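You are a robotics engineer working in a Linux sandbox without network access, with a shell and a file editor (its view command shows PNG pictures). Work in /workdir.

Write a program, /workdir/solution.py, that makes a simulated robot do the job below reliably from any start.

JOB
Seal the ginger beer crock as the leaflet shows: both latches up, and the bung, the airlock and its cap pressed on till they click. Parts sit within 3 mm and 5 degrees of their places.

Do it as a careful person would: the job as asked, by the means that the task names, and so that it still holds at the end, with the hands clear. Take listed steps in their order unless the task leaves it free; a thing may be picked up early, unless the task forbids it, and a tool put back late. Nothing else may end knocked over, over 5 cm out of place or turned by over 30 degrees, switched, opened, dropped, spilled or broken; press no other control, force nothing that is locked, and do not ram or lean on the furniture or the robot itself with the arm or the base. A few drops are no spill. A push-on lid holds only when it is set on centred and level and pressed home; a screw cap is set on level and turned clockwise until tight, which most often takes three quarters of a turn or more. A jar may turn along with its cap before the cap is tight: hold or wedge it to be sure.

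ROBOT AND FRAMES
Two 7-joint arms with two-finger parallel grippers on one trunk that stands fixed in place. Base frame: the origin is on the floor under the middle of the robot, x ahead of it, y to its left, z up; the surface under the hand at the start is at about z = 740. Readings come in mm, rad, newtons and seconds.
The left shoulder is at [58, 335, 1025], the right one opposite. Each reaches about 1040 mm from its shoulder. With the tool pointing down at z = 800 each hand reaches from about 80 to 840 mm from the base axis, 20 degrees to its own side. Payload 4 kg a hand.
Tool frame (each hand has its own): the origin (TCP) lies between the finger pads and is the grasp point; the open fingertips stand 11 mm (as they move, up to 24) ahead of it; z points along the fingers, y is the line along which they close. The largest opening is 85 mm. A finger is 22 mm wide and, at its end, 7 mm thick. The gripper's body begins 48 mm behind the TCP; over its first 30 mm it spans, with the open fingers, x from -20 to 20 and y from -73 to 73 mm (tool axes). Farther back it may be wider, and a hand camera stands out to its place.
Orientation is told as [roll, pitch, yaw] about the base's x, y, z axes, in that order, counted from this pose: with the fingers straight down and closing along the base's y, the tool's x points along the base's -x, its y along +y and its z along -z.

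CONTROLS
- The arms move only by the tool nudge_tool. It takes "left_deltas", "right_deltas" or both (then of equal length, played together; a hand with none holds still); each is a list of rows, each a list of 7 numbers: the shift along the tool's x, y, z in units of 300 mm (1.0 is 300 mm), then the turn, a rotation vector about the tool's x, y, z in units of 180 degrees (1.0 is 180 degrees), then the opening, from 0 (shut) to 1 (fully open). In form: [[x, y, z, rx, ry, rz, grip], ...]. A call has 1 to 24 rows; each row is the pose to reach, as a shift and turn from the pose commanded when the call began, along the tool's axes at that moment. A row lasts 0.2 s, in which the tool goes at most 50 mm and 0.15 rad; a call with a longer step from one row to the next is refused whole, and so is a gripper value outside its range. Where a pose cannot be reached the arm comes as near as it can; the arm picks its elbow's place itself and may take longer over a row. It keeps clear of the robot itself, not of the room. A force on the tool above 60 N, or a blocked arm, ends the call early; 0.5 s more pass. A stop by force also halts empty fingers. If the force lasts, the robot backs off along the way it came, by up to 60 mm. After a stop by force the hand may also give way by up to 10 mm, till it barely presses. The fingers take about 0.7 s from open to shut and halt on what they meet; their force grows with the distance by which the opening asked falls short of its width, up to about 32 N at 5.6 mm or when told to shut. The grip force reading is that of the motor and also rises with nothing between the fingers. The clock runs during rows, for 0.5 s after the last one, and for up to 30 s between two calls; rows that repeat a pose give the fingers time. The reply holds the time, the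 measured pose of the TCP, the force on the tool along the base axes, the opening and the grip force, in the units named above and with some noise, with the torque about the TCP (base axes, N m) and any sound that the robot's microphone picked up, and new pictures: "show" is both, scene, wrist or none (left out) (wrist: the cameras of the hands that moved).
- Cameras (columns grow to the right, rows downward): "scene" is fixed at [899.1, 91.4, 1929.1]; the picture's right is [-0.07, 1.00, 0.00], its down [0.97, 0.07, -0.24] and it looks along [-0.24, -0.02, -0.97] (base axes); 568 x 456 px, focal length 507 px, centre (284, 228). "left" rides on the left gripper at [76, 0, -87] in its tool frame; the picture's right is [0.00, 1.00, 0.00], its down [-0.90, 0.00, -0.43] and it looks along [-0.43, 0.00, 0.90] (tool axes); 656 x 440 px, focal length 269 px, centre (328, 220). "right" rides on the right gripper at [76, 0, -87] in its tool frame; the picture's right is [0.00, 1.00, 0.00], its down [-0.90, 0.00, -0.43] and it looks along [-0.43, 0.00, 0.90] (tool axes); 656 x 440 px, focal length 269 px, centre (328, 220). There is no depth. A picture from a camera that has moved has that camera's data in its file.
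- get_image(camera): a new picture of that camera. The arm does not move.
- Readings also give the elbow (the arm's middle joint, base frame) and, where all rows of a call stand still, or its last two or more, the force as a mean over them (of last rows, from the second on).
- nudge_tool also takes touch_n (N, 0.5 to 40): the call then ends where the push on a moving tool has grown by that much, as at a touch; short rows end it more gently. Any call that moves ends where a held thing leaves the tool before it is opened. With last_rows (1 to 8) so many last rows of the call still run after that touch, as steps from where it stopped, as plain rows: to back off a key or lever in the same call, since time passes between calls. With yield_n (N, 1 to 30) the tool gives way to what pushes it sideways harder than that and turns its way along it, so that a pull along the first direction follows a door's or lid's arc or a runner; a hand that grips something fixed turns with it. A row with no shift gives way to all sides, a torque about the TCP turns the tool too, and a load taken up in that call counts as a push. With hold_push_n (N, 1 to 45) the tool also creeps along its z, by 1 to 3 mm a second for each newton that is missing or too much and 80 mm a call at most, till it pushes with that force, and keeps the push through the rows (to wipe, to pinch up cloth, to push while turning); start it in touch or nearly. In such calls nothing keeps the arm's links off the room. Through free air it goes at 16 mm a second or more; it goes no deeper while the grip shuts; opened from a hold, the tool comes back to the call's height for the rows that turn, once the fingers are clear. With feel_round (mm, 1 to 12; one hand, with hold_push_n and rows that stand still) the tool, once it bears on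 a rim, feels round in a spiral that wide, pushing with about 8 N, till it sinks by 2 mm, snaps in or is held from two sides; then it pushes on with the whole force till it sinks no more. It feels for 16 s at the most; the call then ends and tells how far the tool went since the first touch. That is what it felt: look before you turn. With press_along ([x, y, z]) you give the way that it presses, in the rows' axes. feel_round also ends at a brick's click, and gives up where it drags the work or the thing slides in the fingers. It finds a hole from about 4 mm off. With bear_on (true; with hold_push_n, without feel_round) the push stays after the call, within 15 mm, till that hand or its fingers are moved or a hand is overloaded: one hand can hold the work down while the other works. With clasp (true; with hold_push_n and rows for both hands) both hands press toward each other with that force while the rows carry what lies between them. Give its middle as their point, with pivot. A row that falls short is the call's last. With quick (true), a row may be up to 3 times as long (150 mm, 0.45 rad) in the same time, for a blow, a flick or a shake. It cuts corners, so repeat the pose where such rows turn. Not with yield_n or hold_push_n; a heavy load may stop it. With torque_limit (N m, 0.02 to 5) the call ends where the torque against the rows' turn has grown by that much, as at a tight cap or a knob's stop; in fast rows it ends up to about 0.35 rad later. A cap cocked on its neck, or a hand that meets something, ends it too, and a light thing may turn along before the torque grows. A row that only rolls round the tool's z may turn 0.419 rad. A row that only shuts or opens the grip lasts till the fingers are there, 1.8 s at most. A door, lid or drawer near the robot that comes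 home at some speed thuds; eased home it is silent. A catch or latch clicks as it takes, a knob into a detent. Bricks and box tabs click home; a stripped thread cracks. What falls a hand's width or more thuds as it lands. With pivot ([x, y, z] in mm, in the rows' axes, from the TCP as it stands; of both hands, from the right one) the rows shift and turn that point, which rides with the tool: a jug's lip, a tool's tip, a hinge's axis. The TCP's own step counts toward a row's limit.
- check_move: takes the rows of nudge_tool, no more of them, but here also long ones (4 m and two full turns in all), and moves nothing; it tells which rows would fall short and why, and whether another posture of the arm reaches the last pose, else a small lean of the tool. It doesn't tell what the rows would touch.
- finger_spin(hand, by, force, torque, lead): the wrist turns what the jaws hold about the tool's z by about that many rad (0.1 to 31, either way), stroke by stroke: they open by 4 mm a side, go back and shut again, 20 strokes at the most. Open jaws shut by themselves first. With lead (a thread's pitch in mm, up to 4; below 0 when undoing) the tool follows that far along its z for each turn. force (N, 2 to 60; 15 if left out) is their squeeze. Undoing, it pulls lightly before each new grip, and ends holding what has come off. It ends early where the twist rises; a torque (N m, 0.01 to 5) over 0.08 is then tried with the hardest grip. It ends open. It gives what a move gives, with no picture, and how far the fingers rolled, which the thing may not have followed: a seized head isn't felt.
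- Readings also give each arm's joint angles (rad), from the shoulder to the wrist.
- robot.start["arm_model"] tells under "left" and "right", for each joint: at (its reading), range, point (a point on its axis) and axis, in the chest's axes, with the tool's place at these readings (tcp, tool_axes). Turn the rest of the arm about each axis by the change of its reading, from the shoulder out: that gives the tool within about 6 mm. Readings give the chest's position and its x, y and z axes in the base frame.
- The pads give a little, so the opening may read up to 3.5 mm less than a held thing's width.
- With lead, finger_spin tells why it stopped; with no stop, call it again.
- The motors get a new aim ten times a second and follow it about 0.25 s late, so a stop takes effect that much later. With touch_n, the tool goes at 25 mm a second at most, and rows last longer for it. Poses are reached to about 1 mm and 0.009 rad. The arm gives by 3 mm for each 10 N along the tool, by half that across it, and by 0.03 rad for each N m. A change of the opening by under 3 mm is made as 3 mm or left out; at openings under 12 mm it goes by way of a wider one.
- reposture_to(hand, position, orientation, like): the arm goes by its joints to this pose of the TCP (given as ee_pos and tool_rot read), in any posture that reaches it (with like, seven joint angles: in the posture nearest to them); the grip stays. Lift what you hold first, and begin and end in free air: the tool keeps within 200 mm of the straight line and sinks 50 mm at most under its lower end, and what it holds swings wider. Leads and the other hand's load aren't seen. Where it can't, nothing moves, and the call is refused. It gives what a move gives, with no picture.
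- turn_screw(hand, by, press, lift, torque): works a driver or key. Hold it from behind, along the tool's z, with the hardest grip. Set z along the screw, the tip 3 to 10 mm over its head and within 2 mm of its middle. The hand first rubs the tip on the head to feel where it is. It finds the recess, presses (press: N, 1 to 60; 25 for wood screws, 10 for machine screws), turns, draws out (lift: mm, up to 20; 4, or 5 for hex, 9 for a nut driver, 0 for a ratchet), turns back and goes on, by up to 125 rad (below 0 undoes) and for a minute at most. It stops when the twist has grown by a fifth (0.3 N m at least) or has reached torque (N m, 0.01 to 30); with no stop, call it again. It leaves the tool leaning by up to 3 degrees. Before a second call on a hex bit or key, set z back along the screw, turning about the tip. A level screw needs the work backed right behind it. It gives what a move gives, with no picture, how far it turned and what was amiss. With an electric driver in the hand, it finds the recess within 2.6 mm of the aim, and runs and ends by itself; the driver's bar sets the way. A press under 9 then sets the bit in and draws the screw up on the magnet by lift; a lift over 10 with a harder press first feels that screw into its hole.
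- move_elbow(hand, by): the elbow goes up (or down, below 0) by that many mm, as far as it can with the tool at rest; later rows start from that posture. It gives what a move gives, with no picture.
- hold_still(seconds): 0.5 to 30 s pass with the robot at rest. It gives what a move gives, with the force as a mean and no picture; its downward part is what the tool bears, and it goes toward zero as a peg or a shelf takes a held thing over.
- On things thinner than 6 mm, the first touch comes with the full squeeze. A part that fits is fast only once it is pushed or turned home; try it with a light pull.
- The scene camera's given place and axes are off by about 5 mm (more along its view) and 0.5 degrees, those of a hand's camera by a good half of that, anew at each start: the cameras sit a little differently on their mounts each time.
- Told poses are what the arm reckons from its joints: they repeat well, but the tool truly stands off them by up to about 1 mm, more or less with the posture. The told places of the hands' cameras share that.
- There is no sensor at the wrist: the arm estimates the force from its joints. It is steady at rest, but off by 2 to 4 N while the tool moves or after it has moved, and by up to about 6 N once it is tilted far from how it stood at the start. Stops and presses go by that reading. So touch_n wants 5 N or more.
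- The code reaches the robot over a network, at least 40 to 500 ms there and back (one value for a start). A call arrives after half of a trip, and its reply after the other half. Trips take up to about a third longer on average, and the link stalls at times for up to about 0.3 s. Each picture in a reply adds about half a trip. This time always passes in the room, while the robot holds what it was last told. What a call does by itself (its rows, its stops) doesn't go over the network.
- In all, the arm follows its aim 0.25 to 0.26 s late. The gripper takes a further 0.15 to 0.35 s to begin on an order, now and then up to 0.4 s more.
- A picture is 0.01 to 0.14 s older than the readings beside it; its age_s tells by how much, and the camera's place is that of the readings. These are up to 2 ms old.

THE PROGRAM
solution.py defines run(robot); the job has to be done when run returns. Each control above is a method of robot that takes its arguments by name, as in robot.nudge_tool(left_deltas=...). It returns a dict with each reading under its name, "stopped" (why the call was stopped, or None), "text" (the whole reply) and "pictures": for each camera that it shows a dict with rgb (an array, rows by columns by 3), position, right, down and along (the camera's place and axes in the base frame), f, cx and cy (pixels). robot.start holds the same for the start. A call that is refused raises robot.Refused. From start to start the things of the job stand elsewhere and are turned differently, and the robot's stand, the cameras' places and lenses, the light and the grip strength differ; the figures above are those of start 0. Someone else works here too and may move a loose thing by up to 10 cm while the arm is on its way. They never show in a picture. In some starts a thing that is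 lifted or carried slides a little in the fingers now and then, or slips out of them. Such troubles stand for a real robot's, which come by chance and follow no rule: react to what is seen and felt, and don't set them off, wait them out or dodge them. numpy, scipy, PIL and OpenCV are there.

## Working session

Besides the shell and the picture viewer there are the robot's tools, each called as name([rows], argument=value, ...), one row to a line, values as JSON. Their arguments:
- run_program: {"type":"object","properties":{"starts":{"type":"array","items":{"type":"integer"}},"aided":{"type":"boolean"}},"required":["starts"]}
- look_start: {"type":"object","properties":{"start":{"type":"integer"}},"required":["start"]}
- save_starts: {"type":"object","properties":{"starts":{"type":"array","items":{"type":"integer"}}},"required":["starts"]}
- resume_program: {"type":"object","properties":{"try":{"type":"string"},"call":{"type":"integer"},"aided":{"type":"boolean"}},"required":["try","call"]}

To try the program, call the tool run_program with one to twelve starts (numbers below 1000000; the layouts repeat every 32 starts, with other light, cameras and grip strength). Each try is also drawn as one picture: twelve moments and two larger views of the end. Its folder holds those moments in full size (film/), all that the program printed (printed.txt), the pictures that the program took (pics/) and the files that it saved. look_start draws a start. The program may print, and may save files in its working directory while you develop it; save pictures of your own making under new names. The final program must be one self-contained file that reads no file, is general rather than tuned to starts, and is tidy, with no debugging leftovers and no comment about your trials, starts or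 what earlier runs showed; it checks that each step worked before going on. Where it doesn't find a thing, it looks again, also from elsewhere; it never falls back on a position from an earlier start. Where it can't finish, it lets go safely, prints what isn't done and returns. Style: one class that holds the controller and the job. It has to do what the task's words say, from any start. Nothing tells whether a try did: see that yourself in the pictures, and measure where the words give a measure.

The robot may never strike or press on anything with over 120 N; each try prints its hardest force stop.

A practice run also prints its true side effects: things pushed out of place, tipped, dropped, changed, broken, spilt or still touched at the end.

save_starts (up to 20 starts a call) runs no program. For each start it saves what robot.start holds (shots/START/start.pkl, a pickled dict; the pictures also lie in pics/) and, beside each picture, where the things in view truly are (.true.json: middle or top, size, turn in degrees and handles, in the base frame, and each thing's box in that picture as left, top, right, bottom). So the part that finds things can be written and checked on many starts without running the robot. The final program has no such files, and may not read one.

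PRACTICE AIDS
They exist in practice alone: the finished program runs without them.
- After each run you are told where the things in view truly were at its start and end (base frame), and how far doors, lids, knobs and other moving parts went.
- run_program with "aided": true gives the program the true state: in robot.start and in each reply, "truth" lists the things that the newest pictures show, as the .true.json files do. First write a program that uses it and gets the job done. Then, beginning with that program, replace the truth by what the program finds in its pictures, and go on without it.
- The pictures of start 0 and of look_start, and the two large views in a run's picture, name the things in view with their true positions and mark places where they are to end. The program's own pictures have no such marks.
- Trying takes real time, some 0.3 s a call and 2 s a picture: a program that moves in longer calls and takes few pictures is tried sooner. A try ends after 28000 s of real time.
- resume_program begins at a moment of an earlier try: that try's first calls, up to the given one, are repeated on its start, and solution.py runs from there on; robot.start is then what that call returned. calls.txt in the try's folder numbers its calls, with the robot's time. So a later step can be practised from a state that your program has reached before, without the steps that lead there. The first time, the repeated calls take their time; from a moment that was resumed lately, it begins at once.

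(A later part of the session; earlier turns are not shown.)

```bash
cd /workdir; cat src/e_track.py src/d_vis2.py
```

```text
    # ------------------------------------------------------------------ keeping track of things

    @staticmethod
    def cheapest(plans):
        return min(filter(None, plans), key=lambda plan: plan.cost, default=None)

    @staticmethod
    def vantages(place):
        """Tool poses at a place that point at it from above, upright or leaning, and their costs."""
        leans, azimuths, rolls = np.array(
            [(lean, azimuth, roll) for lean in (0, 0.3, 0.6) for azimuth in round_angles(8 if lean else 1)
             for roll in round_angles(8)]).T
        return shift(*place) @ turn(2, azimuths) @ turn(1, leans) @ turn(2, rolls) @ DOWN, 4 * leans ** 2

    def look_at(self, place):
        """A closer view of a place, if a hand can get one."""
        tools, costs = self.vantages(place)
        tools = tools @ shift(-25, 0, -np.array([[190], [320]]))
        eyes = apply(tools, CAMERA[None]).reshape(-1, 3)
        hidden = self.blocked(eyes, place + 25 * UP, self.solids(skip=SMALL)).reshape(2, -1)
        plan = self.cheapest(self.choose(hand, tools[..., None, :, :], costs + 20 * hidden + [[0], [4]])
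                             for hand in HANDS)
        if not plan:
            return []
        self.travel(plan)
        return [self.look(plan.hand)]

    def survey(self, wanted):
        """Look over the table for all that isn't in a hand; look closer for the crock and what is wanted."""
        first = not self.things
        views = [self.prepare(*item) for item in self.robot.start["pictures"].items()] if first else []
        for hand in HANDS:
            self.travel(self.lookout(hand, 0.0, 0.6))
            views.append(self.look(hand))
            self.travel(self.lookout(hand, 0.0, 0.0))
            self.parked[hand] = self.joints(hand)
        views.append(self.look("scene"))
        in_hand = [held.name for held in self.held.values() if held]
        loose = [name for name in ("lid", "ring", "block", "cap", "float", "bung", "airlock")
                 if name not in self.seated + in_hand]
        before = {name: self.things.pop(name) for name in loose if name in self.things}
        scores = {name: self.take_in(name, views) for name in ["leaflet"] * (not self.surveyed) + [self.anchor()] + loose}
        self.surveyed |= scores.get("leaflet", 0) > SURE
        for name in scores:
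            if name in (wanted, self.anchor(), "leaflet"):
                self.search(name, views, scores[name])
            elif name in before and scores[name] < SURE:
                self.things[name] = before[name]
        self.surveyed = True

    def search(self, name, views, score):
        """Add closer views, of where a thing seems to be and then of the whole table, until it is found."""
        tour = [np.array([x, y, TABLE]) for x in (550, 800) for y in (0, -330, 330)]
        visited = []
        while score < SURE and tour and len(visited) < 10:
            place = self.things[name][:3, 3] if name in self.things else None
            if place is None or any(norm(place - other) < 50 for other in visited):
                place = tour.pop(0)
            visited.append(place)
            views += self.look_at(place)
            score = self.take_in(name, views)
        if score < SURE * 0.7 and name != "leaflet":
            raise InterruptedError(f"the {name} isn't to be seen")

    def anchor(self):
        """The thing by which the crock is best recognised."""
        return "lid" if "lid" in self.seated else "crock"

    def take_in(self, name, views):
        """Search for a thing and note its pose; gives how sure that is."""
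        found = self.find_leaflet(views) if name == "leaflet" else self.find(name, views)
        if found.score < SURE / 2:
            return found.score
        if name == self.anchor():
            self.things.setdefault("crock", found.pose)
            self.move(name, shift(*(found.pose - self.things[name])[:2, 3]))
            self.find_latches(views, 5)
        else:
            self.things[name] = found.pose
            if name == "ring" and found.pose[2, 3] > TABLE + 6:
                crosses = shift(*found.pose[:2, 3], TABLE) @ turn(2, round_angles(120)[:30])
                self.things["rest"] = self.agree("rest", crosses, views, 8).pose
        return found.score

    def move(self, name, change):
        """Note a move of a thing, and of all that goes with it."""
        stack = ["crock"] + self.seated
        for other in stack if name in stack or name in LATCHES else [name]:
            self.things[other] = change @ self.things[other]

    def seat(self, name):
        return self.things["crock"] @ shift(z=PARTS[name].seat)

    def pose(self, name):
        return self.latch_pose(name, self.latches[name]) if name in LATCHES else self.things[name]

    def locate(self, names, view):
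        """Measure things that stand together, about where they were last seen; gives how sure that is.

        A view from the side doesn't tell how far away the crock is.
        """
        pose = self.pose(names[0])
        lying = names[0] in SMALL and abs(pose[2, 2]) < 0.7
        degrees = np.add.outer([0, 180], np.arange(-15, 16, 5)).ravel() if lying else np.zeros(1)
        if names[-1] in LATCHES:
            degrees = np.arange(-5, 5.1, 1.0)
        turns = self.swivels(names[0], pose, degrees) @ inv(pose)
        sight = (self.pose(names[-1]) - self.eye(view))[:3, 3]
        steep = -unit(sight)[2] > 0.5
        offsets = self.flat_offsets(14, np.clip(norm(sight) / view.f, 0.8, 2))
        heading = turn(2, np.arctan2(sight[1], sight[0]))
        offsets = apply(heading, offsets if steep or names[0] in SMALL else offsets[offsets[:, 0] == 0])
        scores = np.array([self.backing([self.outline(name, turned @ self.pose(name), view) for name in names],
                                        view, offsets) for turned in turns])
        best = np.unravel_index((scores - 0.02 * norm(offsets, axis=1).clip(2, 7)).argmax(), scores.shape)
        if scores[best] < SURE * (0.5 if "airlock" in names or "bung" in names[1:] else 0.8):
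            raise InterruptedError(f"the {names[0]} isn't where it was")
        self.move(names[0], shift(*offsets[best[1]]) @ turns[best[0]])

        frame, turning = shift(*self.pose(names[-1])[:3, 3]) @ heading, 0.1 if lying else 0.02 * (len(turns) > 1)
        slack = (3, 3, 0, 0, 0, turning) if names[0] in SMALL else (steep, 1, 0.3, 0.002, 0.002, turning)
        change = self.fit({name: self.pose(name) for name in names}, view, frame, slack)
        offset, rotation = step_of(inv(frame) @ change @ frame)
        self.move(names[0], frame @ pose_of(offset * [1, 1, 0], rotation * UP) @ inv(frame))
        return scores[best]

    def locate_crock(self, view):
        self.locate([self.anchor()] + [name for name in self.seated[2:] if name != "float"][-1:], view)

    def calibrate(self, hand):
        """Take views of the crock from all round, to find how the hand's camera really sits."""
        top = max(self.things[part][2, 3] + STACKS[part][-1][3] for part in ["crock"] + self.seated)
        tools, costs = self.vantages([*self.things["crock"][:2, 3], top])
        x, y, z, roll = np.transpose([(0, 45, -190, -0.9), (-30, -45, -190, 0), (0, 0, -190, 0.9),
                                      (10, 25, -70, 0.9), (15, 0, -70, 0), (10, -25, -70, -0.9)])
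        plan = (self.choose(hand, tools[:, None] @ turn(2, roll) @ shift(x, y, z), costs, FULL_OPEN)
                or self.lookout(hand, 0.0, 0.6))
        self.set_opening(hand, FULL_OPEN)
        self.travel(plan)
        views = [self.look(hand)]
        for tool in plan.tools[1:]:
            self.expect(self.glide(hand, tool))
            views.append(self.look(hand))
        try:
            self.fit_mount(hand, views)
        except InterruptedError:
            self.mount.pop(hand, None)
            raise

    def fit_mount(self, hand, views):
        """Fit the camera's mount and the arm's error in height to the open fingers and the crock in the views."""
        blend = np.mean([view.picture["rgb"] for view in views], 0)
        own, tool = self.prepare(hand, dict(views[-1].picture, rgb=blend), masked=False), self.tool(hand)
        axes = own.told[:3, :3]
        found = self.agree("fingers", shift(*np.outer(axes[:, 2], np.arange(-16, 17, 1.5))) @ tool, [own], 9, axes)
        seen = self.fit({"fingers": found.pose}, own, tool, [5, 5, 5, 0.004, 0.004, 0.004]) @ found.pose
        fingers = [self.trace("fingers", seen, own, 1.5)] * 4
        rough = self.mount[hand] = inv(own.told) @ tool @ inv(seen) @ own.told

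        name, traces = self.anchor(), []
        for view in views:
            self.locate([name], view)
            traces.append(self.trace(name, self.things[name], view, 2.0))
        slack = np.array([2, 2, 2, 0.006, 0.006, 0.006, 20, 20, 1.0])

        def residuals(values):
            offset, rotation, moved = (values * slack).reshape(3, 3)
            self.mount[hand] = rough @ pose_of(offset, rotation)
            return np.concatenate([0.5 * values, self.misfit(fingers, tool),
                                   self.misfit(traces, shift(*moved) @ self.things[name])])

        values = least_squares(residuals, np.zeros(9), loss="soft_l1", f_scale=0.5, max_nfev=25).x
        if found.score < SURE or np.sqrt(np.mean(residuals(values) ** 2)) > 1.2:
            raise InterruptedError("the views of the crock don't agree")
        x, y, z = (values * slack)[6:]
        self.move(name, shift(x, y))
        self.find_latches(views, 1.5)
        self.raised[hand] = -z * UP
        self.aim[hand] = shift(z=-z) @ self.aim[hand]

    def check_hold(self, hand, view):
        """Measure how the part lies in the fingers; most likely it has stayed, or slid downward."""
        held, tool = self.held[hand], self.tool(hand)
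        name = held.name
        if not self.gripping(hand, name):
            raise InterruptedError(f"the {name} has slipped out")
        if name in SMALL:
            view = self.prepare(hand, view.picture, masked=False)
        squashed = min(self.width(hand) / PARTS[name].width, 1) if name == "bung" else 1
        pose = tool @ np.diag([1, squashed, 1, 1]) @ held.pose
        pads = tool @ shift(z=fingertip(self.width(hand)) - 8)
        degrees = np.arange(-12, 13, 2)
        swings = pads @ turn(1, np.radians(degrees)) @ inv(pads)
        slides = self.flat_offsets(13, 0.5)[:, [0, 2, 1]]
        ways = unit(np.linspace(held.down, -tool[2, :3], 7) * [1, 0, 1])
        along = hinge(slides @ ways.T).max(1)
        across = np.sqrt(hinge((slides ** 2).sum(1) - along ** 2))
        doubt = 0.005 * along + (0.04 if name in SMALL else 0.005) * across + 0.01 * np.abs(degrees)[:, None]
        slides = slides @ tool[:3, :3].T
        scores = self.match(name, swings @ pose, view, slides)[0]
        swing, slide = np.unravel_index((scores - doubt).argmax(), doubt.shape)
        change = shift(*slides[slide]) @ swings[swing]
        if name not in SMALL:
            change = self.fit({name: change @ pose}, view, pads, (1, 0.7, 1, 0.01, 0.02, 0)) @ change
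        held.pose, held.down = inv(tool) @ change @ tool @ held.pose, -tool[2, :3]
        self.dbg = np.array([scores[swing, slide], degrees[swing]])

    # ------------------------------------------------------------------ finding things

    @staticmethod
    def flat_offsets(reach, pitch):
        """Shifts along x and y, on a grid."""
        steps = np.arange(-int(reach / pitch), int(reach / pitch) + 1) * pitch
        return np.array([(x, y, 0) for x in steps for y in steps if np.hypot(x, y) <= reach + pitch / 2])

    @staticmethod
    def swivels(name, pose, angles):
        """A pose turned about the upright through the thing's middle."""
        middle = (pose @ [0, 0, PARTS[name].middle if name in SMALL else 0, 1])[:3]
        return shift(*middle) @ turn(2, np.radians(angles)) @ shift(*-middle) @ pose

    def agree(self, name, poses, views, reach, plane=np.eye(3)):
        """Of several poses, each shifted in a plane by up to reach, the one that the views bear out best."""
        poses = np.array(poses)
        totals, weights, seen = np.zeros((3, len(poses)))
        shifts = np.zeros((len(poses), 3))
        for view in views:
            if max(self.outline(name, pose, view).share for pose in poses[::len(poses) // 3 + 1]) < 0.12:
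                continue
            pixel = norm(self.eye(view)[:3, 3] - poses[0, :3, 3]) / view.f
            offsets = self.flat_offsets(reach + 5 * (view.camera == "scene"), max(1.1 * pixel, reach / 12)) @ plane.T
            scores, shares = self.match(name, poses, view, offsets)
            weight = shares * min(2 / pixel, 2.5) ** 2
            totals += weight * scores.max(1)
            weights += weight
            seen += shares
            shifts += (weight * scores.max(1))[:, None] * offsets[scores.argmax(1)]
        scores = totals / (weights + 0.25) * np.minimum(seen / (0.3 if len(views) == 1 else 0.9), 1)
        best = scores.argmax()
        return Record(score=scores[best], index=best, pose=shift(*shifts[best] / max(totals[best], 1e-6)) @ poses[best])

    def colour_maps(self, name, views, grid):
        """Over a level grid: how much the views look like a thing, like the table, and how many see it."""
        coarse = grid[1::3, 1::3]
        solids = self.solids(skip=(name,) if name in SMALL else set(self.things) - {"leaflet", "crock"} | {name})
        maps = np.zeros((3,) + grid.shape[:2])
        for view in views:
            spots = self.project(view, grid)
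            hidden = self.blocked(coarse.reshape(-1, 3), self.eye(view)[:3, 3], solids).reshape(coarse.shape[:2])
            shown = cv2.erode(cv2.resize(np.float32(~hidden), grid.shape[1::-1]), np.ones((3, 3)))
            shown *= self.sample(view.free, spots)
            colours = self.sample(view.colour, spots)
            alike = self.likeness(name, colours)
            if name == "airlock":
                coded = (colours * shown[..., None] * 150 + 128).clip(0, 255).astype(np.uint8)
                contrast = colours - (cv2.medianBlur(coded, 31) - 128.0) / 150
                alike = np.tanh(hinge(contrast @ [-4, 4, 3])) * np.exp(-(norm(contrast[..., :2], axis=-1) / 0.3) ** 4)
            maps += shown * np.array([alike, self.likeness("table", colours), np.ones(shown.shape)])
        return maps

    @staticmethod
    def table_top(likeness):
        """The inside of the largest patch of the table's colour, with all that stands in it."""
        patches = cv2.morphologyEx(np.uint8(likeness > 0.4), cv2.MORPH_OPEN, np.ones((7, 7)))
        borders = cv2.findContours(patches, cv2.RETR_EXTERNAL, cv2.CHAIN_APPROX_SIMPLE)[0]
        borders = [border for border in borders if cv2.contourArea(border) > 0.05 * patches.sum()]
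        if borders:
            cv2.fillConvexPoly(patches, cv2.convexHull(np.vstack(borders)), 1)
        return cv2.erode(patches, np.ones((11, 11)))

    def blobs(self, name, views, height, region):
        """The places, best first, where the views have a patch of a thing's colour and size at a height."""
        pitch = 4.0
        grid = self.table_grid(pitch, height)
        alike, table, counts = self.colour_maps(name, views, grid)
        x, y = np.mgrid[-30:31, -30:31] * pitch
        outer = BLOCK[1] / 2 if name == "block" else max(tube[0] for tube in STACKS[name])
        inner = {"crock": 70, "ring": 71, "lid": 30}.get(name, -1)
        radii = [np.hypot(x, y)] if name != "block" else [
            np.maximum(np.abs(x * np.cos(yaw) + y * np.sin(yaw)) - (BLOCK[0] - BLOCK[1]) / 2,
                       np.abs(y * np.cos(yaw) - x * np.sin(yaw))) for yaw in round_angles(24)[:12]]
        strength = np.zeros(alike.shape)
        for radius in radii:
            core, halo = (np.float64(mask) / mask.sum() for mask in (
                (radius > inner) & (radius <= outer), (radius > outer + 10) & (radius <= outer + 22)))
            means = [cv2.filter2D(alike, -1, mask) / (cv2.filter2D(counts, -1, mask) + 0.3) for mask in (core, halo)]
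            strength = np.maximum(strength, means[0] - means[1])
        strength *= region(grid) * self.table_top(table / (counts + 0.1))
        places = []
        while len(places) < 5 and strength.max() > 0.05 + 0.3 * (places[0][1] if places else 0):
            peak = grid[np.unravel_index(strength.argmax(), strength.shape)]
            places.append((peak, strength.max()))
            strength[norm(grid - peak, axis=-1) < outer + 25] = 0
        return places

    def supports(self, name):
        """What a thing may rest on: (height, test whether points lie over it)."""
        def anywhere(_):
            return True

        def vacant(grid):
            foot = grid * [1, 1, 0] + (TABLE + 5) * UP
            return np.min(self.distances(foot, self.solids(skip=(name, "rest"))) + [np.full(grid.shape[:2], 99)], 0) > 10

        def over_block(grid):
            return (np.abs(apply(inv(self.things["block"]), grid))[..., :2] < BLOCK[:2] / 2).all(-1)

        def over_lid(grid):
            return norm((grid - self.things["lid"][:3, 3])[..., :2], axis=-1) < 80

        if name in self.seated:
            return [(TABLE + PARTS[name].seat, anywhere)]
        supports = [(TABLE, vacant)]
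        if name == "ring":
            supports.append((TABLE + REST[2], anywhere))
        if name in SMALL and "block" in self.things:
            supports.append((TABLE + BLOCK[2], over_block))
        if name in SMALL and name in self.fallen:
            supports.append((self.things["lid"][2, 3] + STACKS["lid"][0][3], over_lid))
        return supports

    def ways_to_rest(self, name):
        """The sets of poses in which a thing may rest on a level face, over the origin."""
        if name == "block":
            return [turn(2, round_angles(36)[:18])]
        ways = [] if name == "airlock" else [np.eye(4)[None]]
        if name == "airlock" or name in SMALL and name in self.fallen:
            lying = shift(z=STACKS[name][-1][0]) @ turn(1, np.pi / 2) @ shift(z=-PARTS[name].middle)
            ways.append(turn(2, round_angles(20)) @ lying)
        return ways

    @staticmethod
    def leanings(pose):
        """The pose of a level ring or lid, and those in which one side of it is propped up."""
        tilts, ways = np.radians([2, 4, 6, 9, 12, 16, 21])[:, None], turn(2, round_angles(12))
        leaning = shift(z=RING_WALL * np.sin(tilts)) @ ways @ turn(1, tilts) @ inv(ways)
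        return pose @ np.concatenate([np.eye(4)[None], leaning.reshape(-1, 4, 4)])

    def find(self, name, views):
        """Search the views for a thing; gives the pose that fits best and its score."""
        top = {"block": BLOCK[2], "airlock": 17.5, "lid": 10, "crock": 110}.get(name) or STACKS[name][-1][3] - 4
        found = [Record(score=0.0, pose=None)]
        for height, region in self.supports(name):
            for (place, strength), ways in itertools.product(self.blobs(name, views, height + top, region),
                                                             self.ways_to_rest(name)):
                result = self.agree(name, shift(*place[:2], height) @ ways, views, 40 if name == "block" else 13)
                turns = np.arange(-12, 13, 3) if len(ways) > 1 else [0]
                result = self.agree(name, self.swivels(name, result.pose, turns), views, 8)
                result.score *= min(strength + 0.7, 1)
                found.append(result)
        if name in self.fallen and name not in SMALL:
            found += [self.agree(name, self.leanings(result.pose), views, 8) for result in found[1:]]
        if name in self.fallen and name not in self.seated:
            seat = self.seat(name)
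            ways = shift(z=np.arange(0, 9, 2)) @ seat if name in SMALL else self.leanings(seat)
            found.append(self.agree(name, ways, views, 3 if name in SMALL else 14))
        if name == "airlock" and "block" in self.things:
            for hole in self.things["block"] @ shift(np.array([-75, 75]), 0, BLOCK[2] - 22):
                if all(norm((pose - hole)[:2, 3]) > 30 for pose in self.things.values()):
                    found.append(self.agree(name, [hole], views, 6))
        found.sort(key=lambda result: -result.score)
        return found[0]

    def find_leaflet(self, views):
        """The leaflet is the one large patch of white paper that is full of print."""
        maps = []
        for view in views:
            print_density = cv2.blur(norm(view.edges, axis=-1), (25, 25))
            paper = cv2.blur(self.likeness("leaflet", view.colour) * view.free, (15, 15))
            maps.append(np.float32((np.minimum(paper / 0.5, 1) * np.minimum(print_density / 0.3, 1) - 0.45) * view.free))
        face = np.array([(u, v, 0) for u in np.linspace(-0.43, 0.43, 6) * BOARD.width
                         for v in np.linspace(0.1, 0.9, 5) * BOARD.length])
        tilt = turn(0, np.pi / 2 - BOARD.lean)

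        def best(places, yaws):
            scores = np.zeros((len(yaws), len(places)))
            for (i, yaw), (view, image) in itertools.product(enumerate(yaws), zip(views, maps)):
                board = turn(2, yaw) @ tilt
                facing = unit(self.eye(view)[:3, 3] - places - board[:3, 1] * BOARD.length / 2) @ board[:3, 2]
                spots = self.project(view, places[:, None] + apply(board, face))
                scores[i] += self.sample(image, spots).mean(1) * np.clip(facing * 4, 0, 1)
            i, j = np.unravel_index(scores.argmax(), scores.shape)
            return places[j], yaws[i]

        place, yaw = best(self.table_grid(40.0, TABLE)[:, 4:-4].reshape(-1, 3), round_angles(24))
        place, yaw = best(place + self.flat_offsets(50, 10), yaw + np.radians(np.arange(-15, 16, 3)))
        result = Record(pose=shift(*place) @ turn(2, yaw))
        for turns, reach in ((np.arange(-26, 27, 1.0), 45), (np.arange(-3, 3.1, 0.5), 15)):
            result = self.agree("leaflet", self.swivels("leaflet", result.pose, turns), views, reach)
        return result

    def find_latches(self, views, reach):
        """Turn the crock's pose so that the latches' edges fit the views."""
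        angles = {name: self.latches.get(name, LATCH.open) for name in LATCHES}
        crock, self.latches = self.things["crock"], {}
        for turns in (np.arange(0, 360, 4.0), np.arange(-4, 4.1, 0.5)):
            turns = turns[np.argsort(np.abs(np.angle(np.exp(1j * np.radians(turns)))), kind="stable")]
            scores = []
            for pose in self.swivels("crock", crock, turns):
                self.things["crock"] = pose
                scores.append(sum(self.agree(name, [self.latch_pose(name, angle)], views, reach).score
                                  for name, angle in angles.items()))
            crock = self.swivels("crock", crock, turns[np.argmax(np.round(scores, 6))])
        self.things["crock"], self.latches = crock, angles
        return max(scores) / 2
```

```bash
cd /workdir; cat src/b_kin.py src/d_vis.py
```

```text
    # ------------------------------------------------------------------ kinematics

    def read_arm(self, hand):
        model = self.robot.start["arm_model"][hand]
        chest = shift(*self.robot.start["chest position"])
        chest[:3, :3] = np.transpose(self.robot.start["chest axes"])
        links, last = [], np.eye(4)
        for point, axis, angle in zip(model["point"], model["axis"], model["at"]):
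            upright = Rotation.align_vectors([axis], [UP])[0].as_rotvec()
            frame = chest @ pose_of(point, upright)
            links.append(inv(last) @ frame @ turn(2, -angle))
            last = frame
        tool = pose_of(model["tcp"], Rotation.from_matrix(np.transpose(model["tool_axes"])).as_rotvec())
        arm = Record(links=links, flange=inv(last) @ chest @ tool, range=np.array(model["range"]))
        frames = self.frames(arm, np.zeros(7))
        heights = frames[[1, 3, 5, 7], 2, 3]
        arm.shoulder = np.append(frames[0, :2, 3], heights[0])
        arm.lengths = np.diff(heights)
        arm.signs = np.sign(frames[:7, 1, 2] + frames[:7, 2, 2])
        arm.stretched = frames[7, :3, :3]
        arm.side = np.sign(arm.shoulder[1])
        return arm

    @staticmethod
    def frames(arm, angles):
        """The poses of the seven joints and of the tool."""
        poses = [np.eye(4)]
        for i, link in enumerate(arm.links):
            poses.append(poses[-1] @ link @ turn(2, angles[..., i]))
        return np.stack(poses[1:] + [poses[-1] @ arm.flange], -3)

    def postures(self, hand, tools):
        """Rough joint angles for tool poses, for a fan of elbow places and both wrist flips."""
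        arm = self.arms[hand]
        upper, lower, tail = arm.lengths
        tools = tools[..., None, :, :]
        reach = tools[..., :3, 3] - tail * tools[..., :3, 2] - arm.shoulder
        span = norm(reach, axis=-1, keepdims=True)
        ahead = reach / span
        above = unit(UP - ahead * ahead[..., 2:])
        swivel = np.radians(np.arange(-60, 61, 12.0))[:, None]
        along = np.clip((upper ** 2 - lower ** 2 + span ** 2) / (2 * span), -upper, upper)
        elbow = along * ahead + np.sqrt(upper ** 2 - along ** 2) * (
            np.cos(swivel) * above + np.sin(swivel) * np.cross(ahead, above))
        angles, basis = [], np.eye(3)
        for link, way in ((elbow, np.where(elbow[..., 0] < 0, -1, 1)), (reach - elbow, 1)):
            x, y, z = np.einsum("...ji,...j->i...", basis, unit(link))
            angles += [np.arctan2(way * y, way * x), way * np.arccos(z.clip(-1, 1))]
            basis = basis @ (turn(2, angles[-2]) @ turn(1, angles[-1]))[..., :3, :3]
        wrist = basis.swapaxes(-1, -2) @ tools[..., :3, :3] @ arm.stretched.T
        flips = [np.stack(angles + [np.arctan2(flip * wrist[..., 1, 2], flip * wrist[..., 0, 2]),
                                    flip * np.arccos(wrist[..., 2, 2].clip(-1, 1)),
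                                    np.arctan2(flip * wrist[..., 2, 1], -flip * wrist[..., 2, 0])], -1)
                 for flip in (1, -1)]
        return np.concatenate(flips, -2) * arm.signs

    def polish(self, hand, angles, tool):
        """The exact joint angles for a tool pose that lie nearest to the given ones."""
        for _ in range(15):
            frames = self.frames(self.arms[hand], angles)
            axes, points = frames[:7, :3, 2], frames[:7, :3, 3]
            jacobian = np.vstack([np.cross(axes, frames[7, :3, 3] - points).T / 1000, axes.T])
            error = np.append((tool - frames[7])[:3, 3] / 1000, step_of(tool @ inv(frames[7]))[1])
            angles = angles + jacobian.T @ np.linalg.solve(jacobian @ jacobian.T + 1e-4 * np.eye(6), error)
        return angles

    # ------------------------------------------------------------------ the room

    @staticmethod
    def hand_balls(opening):
        """Balls (x, y, z, radius) that cover the gripper and its cameras, in the tool frame."""
        half, tip = opening / 2, fingertip(opening)
        side = [(5.5, half + 3, tip - 5.5, 5.5), (-5.5, half + 3, tip - 5.5, 5.5),
                (0, half + 3, tip - 19, 11), (0, half + 9, tip - 42, 16),
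                (0, half / 2 + 31, tip - 66, 21), (0, 36, -78, 26), (60, 25, -165, 28)]
        middle = [(0, 0, -76, 27), (0, 0, -105, 42), (0, 0, -145, 45), (0, 0, -195, 47),
                  (0, 0, -250, 47), (82, 0, -97, 26), (52, 0, -108, 13), (-42, 0, -110, 20)]
        return np.vstack([side, np.multiply(side, [1, -1, 1, 1]), middle])

    @staticmethod
    def part_balls(name):
        """Balls that roughly cover a part, in its own frame."""
        if name in ("ring", "lid"):
            return np.array([(70 * np.cos(a), 70 * np.sin(a), 5, 10) for a in round_angles(12)])
        return np.array([(0, 0, height, radius) for radius, _, low, high in STACKS[name]
                         for height in (low + 4, high - 4)])

    @staticmethod
    def carry(pose, balls):
        centres = apply(pose, balls[:, :3])
        return np.concatenate([centres, np.broadcast_to(balls[:, 3:], centres.shape[:-1] + (1,))], -1)

    @staticmethod
    def link_balls(frames):
        """Balls that cover an arm from the shoulder to the wrist."""
        blend = np.array([[.5, .5, 0], [.25, .75, 0], [0, 1, 0], [0, .7, .3], [0, .35, .65], [0, 0, 1]])
        centres = blend @ frames[..., 1:6:2, :3, 3]
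        radii = np.broadcast_to([54.0, 54, 68, 52, 50, 58], centres.shape[:-1])
        return np.concatenate([centres, radii[..., None]], -1)

    def body(self, hand, angles):
        """Balls that cover an arm, its hand and what that holds."""
        frames = self.frames(self.arms[hand], angles)
        balls, held = self.hand_balls(max(self.opening[hand], self.width(hand))), self.held[hand]
        if held:
            balls = np.vstack([balls, self.carry(held.pose, self.part_balls(held.name))])
        return np.concatenate([self.link_balls(frames), self.carry(frames[..., 7, :, :], balls)], -2)

    def latch_pose(self, name, angle):
        """The pose of a latch's pivot: y along the hinge and z along the lever."""
        pivot = turn(2, np.pi * LATCHES.index(name)) @ shift(LATCH.radius, 0, LATCH.height)
        return self.things["crock"] @ pivot @ turn(1, angle)

    @staticmethod
    def shape(name, pose):
        """A thing's solids: (pose of the middle, half sizes, bore). A box has no bore."""
        if name in BOXES:
            return [(pose @ shift(z=size[2] / 2), size / 2, None) for size in BOXES[name]]
        if name == "leaflet":
            board = pose @ turn(0, -BOARD.lean) @ shift(0, 40, BOARD.length / 2)
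            return [(board, np.array([BOARD.width / 2 + 8, 46, BOARD.length / 2 + 8]), None)]
        if name in LATCHES:
            return [(pose @ shift(-6, 0, 29), np.array([14.0, 14, 33]), None)]
        return [(pose @ shift(z=(low + high) / 2), np.array([radius, (high - low) / 2]), bore)
                for radius, bore, low, high in STACKS[name]]

    def solids(self, skip=()):
        poses = dict(self.things, **{name: self.latch_pose(name, angle) for name, angle in self.latches.items()})
        return [solid for name, pose in poses.items() if name not in skip for solid in self.shape(name, pose)]

    @staticmethod
    def distances(points, solids):
        """The distances of points from each solid."""
        distances = []
        for pose, half, bore in solids:
            local = np.abs(apply(inv(pose), points))
            if bore is not None:
                local = np.stack([np.hypot(local[..., 0], local[..., 1]), local[..., 2]], -1)
            distances.append(norm(hinge(local - half), axis=-1))
        return distances

    def gaps(self, hand, balls, skip=(), other=None):
        """The least distance from a set of balls to each obstacle.

        The walls aren't seen, so the arms keep to the width that the robot and the things take up.
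        """
        centres, radii = balls[..., :3], balls[..., 3]
        spans = [(pose[1, 3], 113 if name in ("rest", "lid") else 60)
                 for name, pose in self.things.items()]
        low = min([self.free_y[0]] + [y - size for y, size in spans])
        high = max([self.free_y[1]] + [y + size for y, size in spans])
        floor = TABLE if self.surveyed else TABLE + BOARD.length * np.cos(BOARD.lean)
        gaps = [centres[..., 2] - floor, centres[..., 1] - low + 20, high + 20 - centres[..., 1],
                centres[..., 0] + 90] + self.distances(centres, self.solids(skip))
        for arm in self.arms.values():
            gaps.append(norm((centres - arm.shoulder)[..., :2], axis=-1) - 65
                        + hinge(centres[..., 2] - arm.shoulder[2]))
        if other is None:
            other = self.joints(self.other(hand))
        large = self.body(self.other(hand), other)
        large = large[large[:, 3] > 15]
        squared = (centres ** 2).sum(-1)[..., None] - 2 * centres @ large[:, :3].T + (large[:, :3] ** 2).sum(-1)
        gaps.append((np.sqrt(hinge(squared)) - large[:, 3]).min(-1) - 15)
        return np.stack([(gap - radii).min(-1) for gap in gaps], -1)

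    # ------------------------------------------------------------------ planning

    def rate(self, hand, tools, opening, skip=()):
        """Rate sequences of tool poses (..., step, 4, 4) that are to be run without a change of posture.

        Gives each one's cost (infinite where it can't be done) and its joint angles at the first step.
        """
        arm, shape = self.arms[hand], tools.shape[:-3]
        tools = tools.reshape((-1,) + tools.shape[-3:])
        other = self.parked.get(self.other(hand))
        costs, starts = np.full(len(tools), np.inf), np.zeros((len(tools), 7))
        span = norm(tools[..., :3, 3] - arm.lengths[2] * tools[..., :3, 2] - arm.shoulder, axis=-1).max(1)
        spare = arm.lengths[:2].sum() - span
        live = np.flatnonzero(spare > 10)
        gaps = self.gaps(hand, self.carry(tools[live], self.hand_balls(opening)), skip, other).min(1)
        live, gaps = live[gaps.min(1) > 1], gaps[gaps.min(1) > 1]
        crowding = (hinge(1 - gaps / 22) ** 2).sum(1) * 6 + hinge(1 - spare[live] / 45) ** 2 * 4

        angles = self.postures(hand, tools[live]).swapaxes(1, 2)
        margin = np.minimum(angles - arm.range[:, 0], arm.range[:, 1] - angles).min(2)
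        bend = np.abs(angles[..., 5]).min(2)
        smooth = np.abs(np.diff(angles, axis=2, prepend=angles[:, :, :1])).max((2, 3)) < 1.2
        usable = smooth & (margin[..., ::2].min(-1) > 0.4) & (margin.min(-1) > 0.12) & (bend > 0.25)
        frames = self.frames(arm, angles[usable])
        gaps = self.gaps(hand, self.link_balls(frames), skip, other).min(1)
        strain = np.full(usable.shape, np.inf)
        strain[usable] = (np.where(gaps.min(1) > 15, 0, np.inf) + (hinge(1 - gaps / 50) ** 2).sum(1) * 3
                          + (hinge(0.7 - margin[usable][:, [0, 2, 4, 6]]) ** 2).sum(1) * 6
                          + hinge(0.3 - margin[usable][:, 5]) * 8 + hinge(0.6 - bend[usable]) * 3
                          + np.abs(angles[usable][:, 0, [0, 2]]).sum(1) * 0.3)
        costs[live] = crowding + strain.min(1)
        starts[live] = angles[np.arange(len(live)), strain.argmin(1), 0]
        return costs.reshape(shape), starts.reshape(shape + (7,))

    @staticmethod
    def effort(start, goal):
        change = np.abs(goal - start)
        return 0.5 * change.max(-1) + 0.15 * change.sum(-1)

    def choose(self, hand, tools, extra=0.0, opening=None, skip=()):
        """The best of several sequences of tool poses, or None if none can be done."""
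        costs, starts = self.rate(hand, tools, self.opening[hand] if opening is None else opening, skip)
        costs = costs + extra + self.effort(self.joints(hand), starts)
        best = np.unravel_index(costs.argmin(), costs.shape)
        if np.isfinite(costs[best]):
            return Record(hand=hand, cost=costs[best], index=best, tools=tools[best], angles=starts[best])
        return None

    def route(self, hand, goal):
        """Postures that lead to the goal by straight joint moves, clear of everything."""
        arm, start = self.arms[hand], self.joints(hand)
        ends = self.gaps(hand, self.body(hand, np.array([start, goal])))

        def clear(angles):
            distances = [np.abs(angles - end).max(-1)[:, None] for end in (start, goal)]
            need = np.minimum(np.minimum(*(gap - 3 + 40 * hinge(far - 0.1)
                                           for gap, far in zip(ends, distances))), 25)
            return (self.gaps(hand, self.body(hand, angles)) > need).all(-1)

        def passable(a, b):
            return clear(np.linspace(a, b, int(np.abs(b - a).max() / 0.03) + 2)).all()

        if passable(start, goal):
            return [goal]
        for spread in (0.15, 0.3, 0.5, 0.8):
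            nodes = start + self.random.uniform(-0.1, 1.1, (500, 1)) * (goal - start)
            nodes = nodes + self.random.normal(0, spread, nodes.shape)
            nodes = nodes.clip(arm.range[:, 0] + 0.3, arm.range[:, 1] - 0.3)
            nodes = np.vstack([start, goal, nodes[clear(nodes)][:70]])
            lengths = self.effort(nodes[:, None], nodes[None]) + 0.25
            checked = set()
            for _ in range(250):
                total, before = dijkstra(lengths, indices=1, return_predecessors=True)
                if not np.isfinite(total[0]):
                    break
                path = [0]
                while path[-1] != 1:
                    path.append(before[path[-1]])
                for a, b in set(zip(path, path[1:])) - checked:
                    if not passable(nodes[a], nodes[b]):
                        lengths[a, b] = lengths[b, a] = 0
                        break
                    checked.add((a, b))
                else:
                    return list(nodes[path[1:]])
        raise InterruptedError(f"no clear way for the {hand} arm")

    # ------------------------------------------------------------------ pictures

    def look(self, camera):
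        return self.prepare(camera, self.robot.get_image(camera=camera)["pictures"][camera])

    def prepare(self, camera, picture, masked=True):
        """A view: the camera, colours against the table's, edge directions and what the robot hides."""
        axes = Rotation.from_matrix(np.transpose([picture[key] for key in ("right", "down", "along")]))
        smooth = cv2.GaussianBlur(np.asarray(picture["rgb"], np.float32), (0, 0), 0.8) + 10
        logs = np.log(smooth)
        view = Record(camera=camera, told=pose_of(picture["position"] + self.raised[camera], axes.as_rotvec()),
                      picture=picture, smooth=smooth, f=picture["f"],
                      centre=np.array([picture["cx"], picture["cy"]]) - 0.5)
        view.carried = {held.name: self.tool(hand) @ held.pose for hand, held in self.held.items() if held}
        view.free = self.unhidden(view) if masked else np.ones(logs.shape[:2], np.float32)

        across, down = (cv2.Sobel(logs, -1, *order, scale=1 / 8) for order in ((1, 0), (0, 1)))
        energy = (across ** 2 + down ** 2).sum(-1)
        energy += 5 * np.median(energy) + 0.025 ** 2
        view.edges = np.dstack([(across ** 2 - down ** 2).sum(-1) / energy, 2 * (across * down).sum(-1) / energy])
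        view.edges *= view.free[..., None]

        view.colour = logs @ np.float32([[1, 0, 1 / 3], [-1, -1, 1 / 3], [0, 1, 1 / 3]])
        spots = self.project(view, self.table_grid(15.0, TABLE)[8:-8, 8:-8].reshape(-1, 3))
        table = self.sample(view.colour, spots[self.sample(view.free, spots) > 0.9])
        if len(table) < 30:
            table = view.colour[view.free > 0]
        greyness = norm(table[:, :2] - np.median(table[:, :2], 0), axis=1)
        view.colour -= np.median(table[greyness <= np.median(greyness)], 0)
        return view

    def unhidden(self, view):
        """One where the view is clear of the robot, else zero."""
        free = np.ones(view.smooth.shape[:2], np.float32)
        for hand in HANDS:
            if hand == view.camera:
                half, tip = self.width(hand) / 2, fingertip(self.width(hand))
                finger = [(11.5, half, half + 9, tip + 1), (11.5, half, half + 9, tip - 38)]
                links = [(12, half, half + 17, tip - 35), (21, 8 + half / 2, 70, tip - 78),
                         (19, half, half + 25, tip - 55)]
                palm = [(31, 0, 45, -66), (31, 0, 45, -80), (-30, 0, 45, -62)]
                for piece, side in itertools.product((finger, links, palm), (1, -1)):
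                    corners = np.array([(sign * x, side * y, z) for x, *ys, z in piece for y in ys for sign in (1, -1)])
                    spots = self.project(view, apply(self.tool(hand), corners))
                    cv2.fillConvexPoly(free, cv2.convexHull(spots.round().astype(np.int32)), 0)
                balls = self.link_balls(self.frames(self.arms[hand], self.joints(hand)))[:3]
            else:
                frames = self.frames(self.arms[hand], self.joints(hand))
                balls = np.vstack([self.link_balls(frames), self.carry(frames[7], self.hand_balls(self.width(hand)))])
            depths = apply(inv(view.told), balls[:, :3])[:, 2]
            for spot, radius, depth in zip(self.project(view, balls[:, :3]), balls[:, 3], depths):
                if depth > 2 * radius:
                    cv2.circle(free, spot.round().astype(int).tolist(), int(1.25 * view.f * radius / depth), 0, -1)
        free[:2] = free[-2:] = free[:, :2] = free[:, -2:] = 0
        return cv2.erode(free, np.ones((3, 3)))

    def eye(self, view):
        return view.told @ self.mount.get(view.camera, np.eye(4))

    def project(self, view, points):
        to_camera = inv(self.eye(view))
        local = points @ to_camera[:3, :3].T + to_camera[:3, 3]
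        return (view.centre + view.f * local[..., :2] / np.maximum(local[..., 2:], 1.0)).clip(-9000, 9000)

    @staticmethod
    def sample(image, spots):
        """Values of an image at pixel places; zero outside it."""
        count = spots[..., 0].size
        flat = np.resize(spots.astype(np.float32), (count // 1024 + 1, 1024, 2))
        values = cv2.remap(image, flat, None, cv2.INTER_LINEAR).reshape((-1,) + image.shape[2:])
        return values[:count].reshape(spots.shape[:-1] + image.shape[2:])

    @staticmethod
    def table_grid(pitch, height):
        """Points over all of the table that the arms can reach."""
        return np.stack(np.meshgrid(np.arange(200, 1130, pitch), np.arange(-720, 721, pitch), height,
                                    indexing="ij"), -1)[:, :, 0]

    @staticmethod
    def likeness(name, colours):
        mean, spread = np.float32(COLOURS[name])
        return np.exp(-0.25 * (((colours - mean) / spread) ** 2).sum(-1))

    @staticmethod
    def blocked(points, eye, solids):
        """Which points the solids hide from an eye."""
        hidden = np.zeros(len(points), bool)
        for pose, half, bore in solids:
            start = apply(inv(pose), points)
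            ray = apply(inv(pose), eye[None]) - start + 1e-9
            flat = slice(0 if bore is None else -1, None)
            cuts = (np.multiply.outer([[-1], [1]], half[flat] - 0.8) - start[:, flat]) / ray[:, flat]
            enter, leave = hinge(cuts.min(0).max(1)), np.minimum(cuts.max(0).min(1), 1)
            inside = enter < leave
            if bore is not None:
                start, ray = start[:, :2], ray[:, :2]
                nearest = np.clip(-(start * ray).sum(1) / (ray ** 2).sum(1), enter, leave)
                radii = norm(start + np.array([nearest, enter, leave])[..., None] * ray, axis=-1)
                inside &= (radii[0] < half[0] - 0.8) & (radii.max(0) > bore + 0.8 * (bore > 0))
            hidden |= inside
        return hidden

    @staticmethod
    def contour(name, eye):
        """Points on a thing's edges and the steps between them, for an eye in the thing's frame."""
        points, steps, lines = [], [], []
        if name in CIRCLES:
            close = norm(eye) < 200
            for radius, height, facing in CIRCLES[name] + FINE_CIRCLES.get(name, []) * int(close):
                angles = round_angles(int(radius) + 16)
                outward = np.stack([np.cos(angles), np.sin(angles), 0 * angles], 1)
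                rim = radius * outward + height * UP
                shows = ((eye - rim) * outward).sum(1) * facing * (eye[2] - height) <= 0
                points.append(rim[shows])
                steps.append(np.cross(UP, outward[shows]) * radius * angles[1])
            for radius, _, low, high in STACKS[name]:
                if norm(eye[:2]) > radius:
                    for side in (1, -1):
                        angle = np.arctan2(eye[1], eye[0]) + side * np.arccos(radius / norm(eye[:2]))
                        lines.append([(radius * np.cos(angle), radius * np.sin(angle), z) for z in (low, high)])
        elif name == "fingers":
            lines = np.vstack([FINGER_EDGES, FINGER_EDGES * [1, -1, 1]])
        elif name in LATCHES:
            corners = [(0, -13, 12), (0, -13, 60), (0, 13, 60), (0, 13, 12)]
            lines = zip(corners, corners[1:])
        else:
            corners = np.array([(-1, -1, 0), (1, -1, 0), (1, 1, 0), (-1, 1, 0), (-1, -1, 0)]) / 2
            if name in BOXES:
                faces = [(corners + UP) * size for size in BOXES[name]]
            else:
                faces = [apply(turn(0, np.pi / 2 - BOARD.lean), (corners + [0, 0.5, 0]) * [BOARD.width, BOARD.length, 0])]
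            lines = [line for face in faces for line in zip(face, face[1:])]
        for a, b in lines:
            step = np.subtract(b, a)
            count = int(np.sqrt(norm(step)) * 1.6) + 1
            points.append(a + np.outer(np.arange(count) + 0.5, step / count))
            steps.append(np.tile(step / count, (count, 1)))
        return np.vstack(points), np.vstack(steps)

    def outline(self, name, pose, view):
        """The edges of a thing that a view should show: points, normals and lengths in the picture."""
        eye = self.eye(view)[:3, 3]
        points, steps = self.contour(name, apply(inv(pose), eye[None])[0])
        points, steps = apply(pose, points), steps @ pose[:3, :3].T
        spots = self.project(view, points)
        along = self.project(view, points + steps / 2) - self.project(view, points - steps / 2)
        solids = self.solids(skip=(name, "airlock") if name == "float" else (name,)) + [
            solid for other, carried in view.carried.items() if other != name for solid in self.shape(other, carried)]
        own = self.blocked(points, eye, self.shape(name, pose) if name in CIRCLES else [])
        shown = ~own & ~self.blocked(points, eye, solids) & (self.sample(view.free, spots) > 0.9)
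        return Record(points=points[shown], normals=unit(along[shown]) @ [[0, -1], [1, 0]],
                      lengths=norm(along[shown], axis=1), share=shown.sum() / max((~own).sum(), 1))

    def backing(self, outlines, view, offsets):
        """How well the view's edges bear out some outlines, shifted by each offset: from 0 to 1."""
        points, normals, lengths = (np.concatenate([vars(outline)[key] for outline in outlines])
                                    for key in ("points", "normals", "lengths"))
        x, y = normals.T
        wanted = np.stack([x * x - y * y, 2 * x * y], 1) * lengths[:, None]
        found = self.sample(view.edges, self.project(view, points + offsets[:, None]))
        return np.einsum("opc,pc->o", found, wanted) / (lengths.sum() + 15)

    def match(self, name, poses, view, offsets):
        """The backing of each pose of a thing at each offset, and how much of each pose is in view."""
        outlines = [self.outline(name, pose, view) for pose in poses]
        return (np.array([self.backing([outline], view, offsets) for outline in outlines]),
                np.array([outline.share for outline in outlines]))

    def trace(self, name, pose, view, reach):
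        """Pair a thing's edge points with the sharpest edges within so many pixels of them."""
        outline = self.outline(name, pose, view)
        span = np.arange(-reach - 0.5, reach + 0.51, 0.25)
        spots = self.project(view, outline.points)[:, None] + span[:, None] * outline.normals[:, None]
        profile = self.sample(view.smooth, spots)
        profile /= profile.mean(1, keepdims=True) + 1
        slope = norm(profile[:, 4:] - profile[:, :-4], axis=-1)
        peak = np.zeros(slope.shape, bool)
        peak[:, 1:-1] = (slope[:, 1:-1] >= slope[:, :-2]) & (slope[:, 1:-1] >= slope[:, 2:])
        best = (peak * np.sqrt(slope) * np.exp(-(span[2:-2] / reach) ** 2)).argmax(1)
        rows = np.arange(len(best))
        sharpness = slope[rows, best] * peak[rows, best]
        weights = np.sqrt(np.minimum(outline.lengths / 4, 1)) * sharpness ** 2 / (sharpness ** 2 + 0.05 ** 2)
        return Record(view=view, points=apply(inv(pose), outline.points), spots=spots[rows, best + 2],
                      normals=outline.normals * weights[:, None])

    def misfit(self, traces, pose):
        """How far, in weighted pixels, the traced edges lie from those of a pose."""
        return np.concatenate([((self.project(trace.view, apply(pose, trace.points)) - trace.spots)
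                                * trace.normals).sum(1) for trace in traces])

    def fit(self, poses, view, frame, slack):
        """The move of several things as one that fits them to a view's edges.

        slack: how far they may be expected to shift along and turn about the frame's axes.
        """
        slack = np.array(slack, float)
        free, values = np.flatnonzero(slack), np.zeros(np.count_nonzero(slack))

        def move(values):
            change = np.zeros(6)
            change[free] = values * slack[free]
            return frame @ pose_of(change[:3], change[3:]) @ inv(frame)

        def residuals(values):
            return np.concatenate([values] + [self.misfit([traces[name]], move(values) @ pose)
                                              for name, pose in poses.items()])

        for reach in (3.0, 2.0, 1.5):
            traces = {name: self.trace(name, move(values) @ pose, view, reach) for name, pose in poses.items()}
            values = least_squares(residuals, values, loss="soft_l1", f_scale=0.5, max_nfev=8).x
        return move(values)
```

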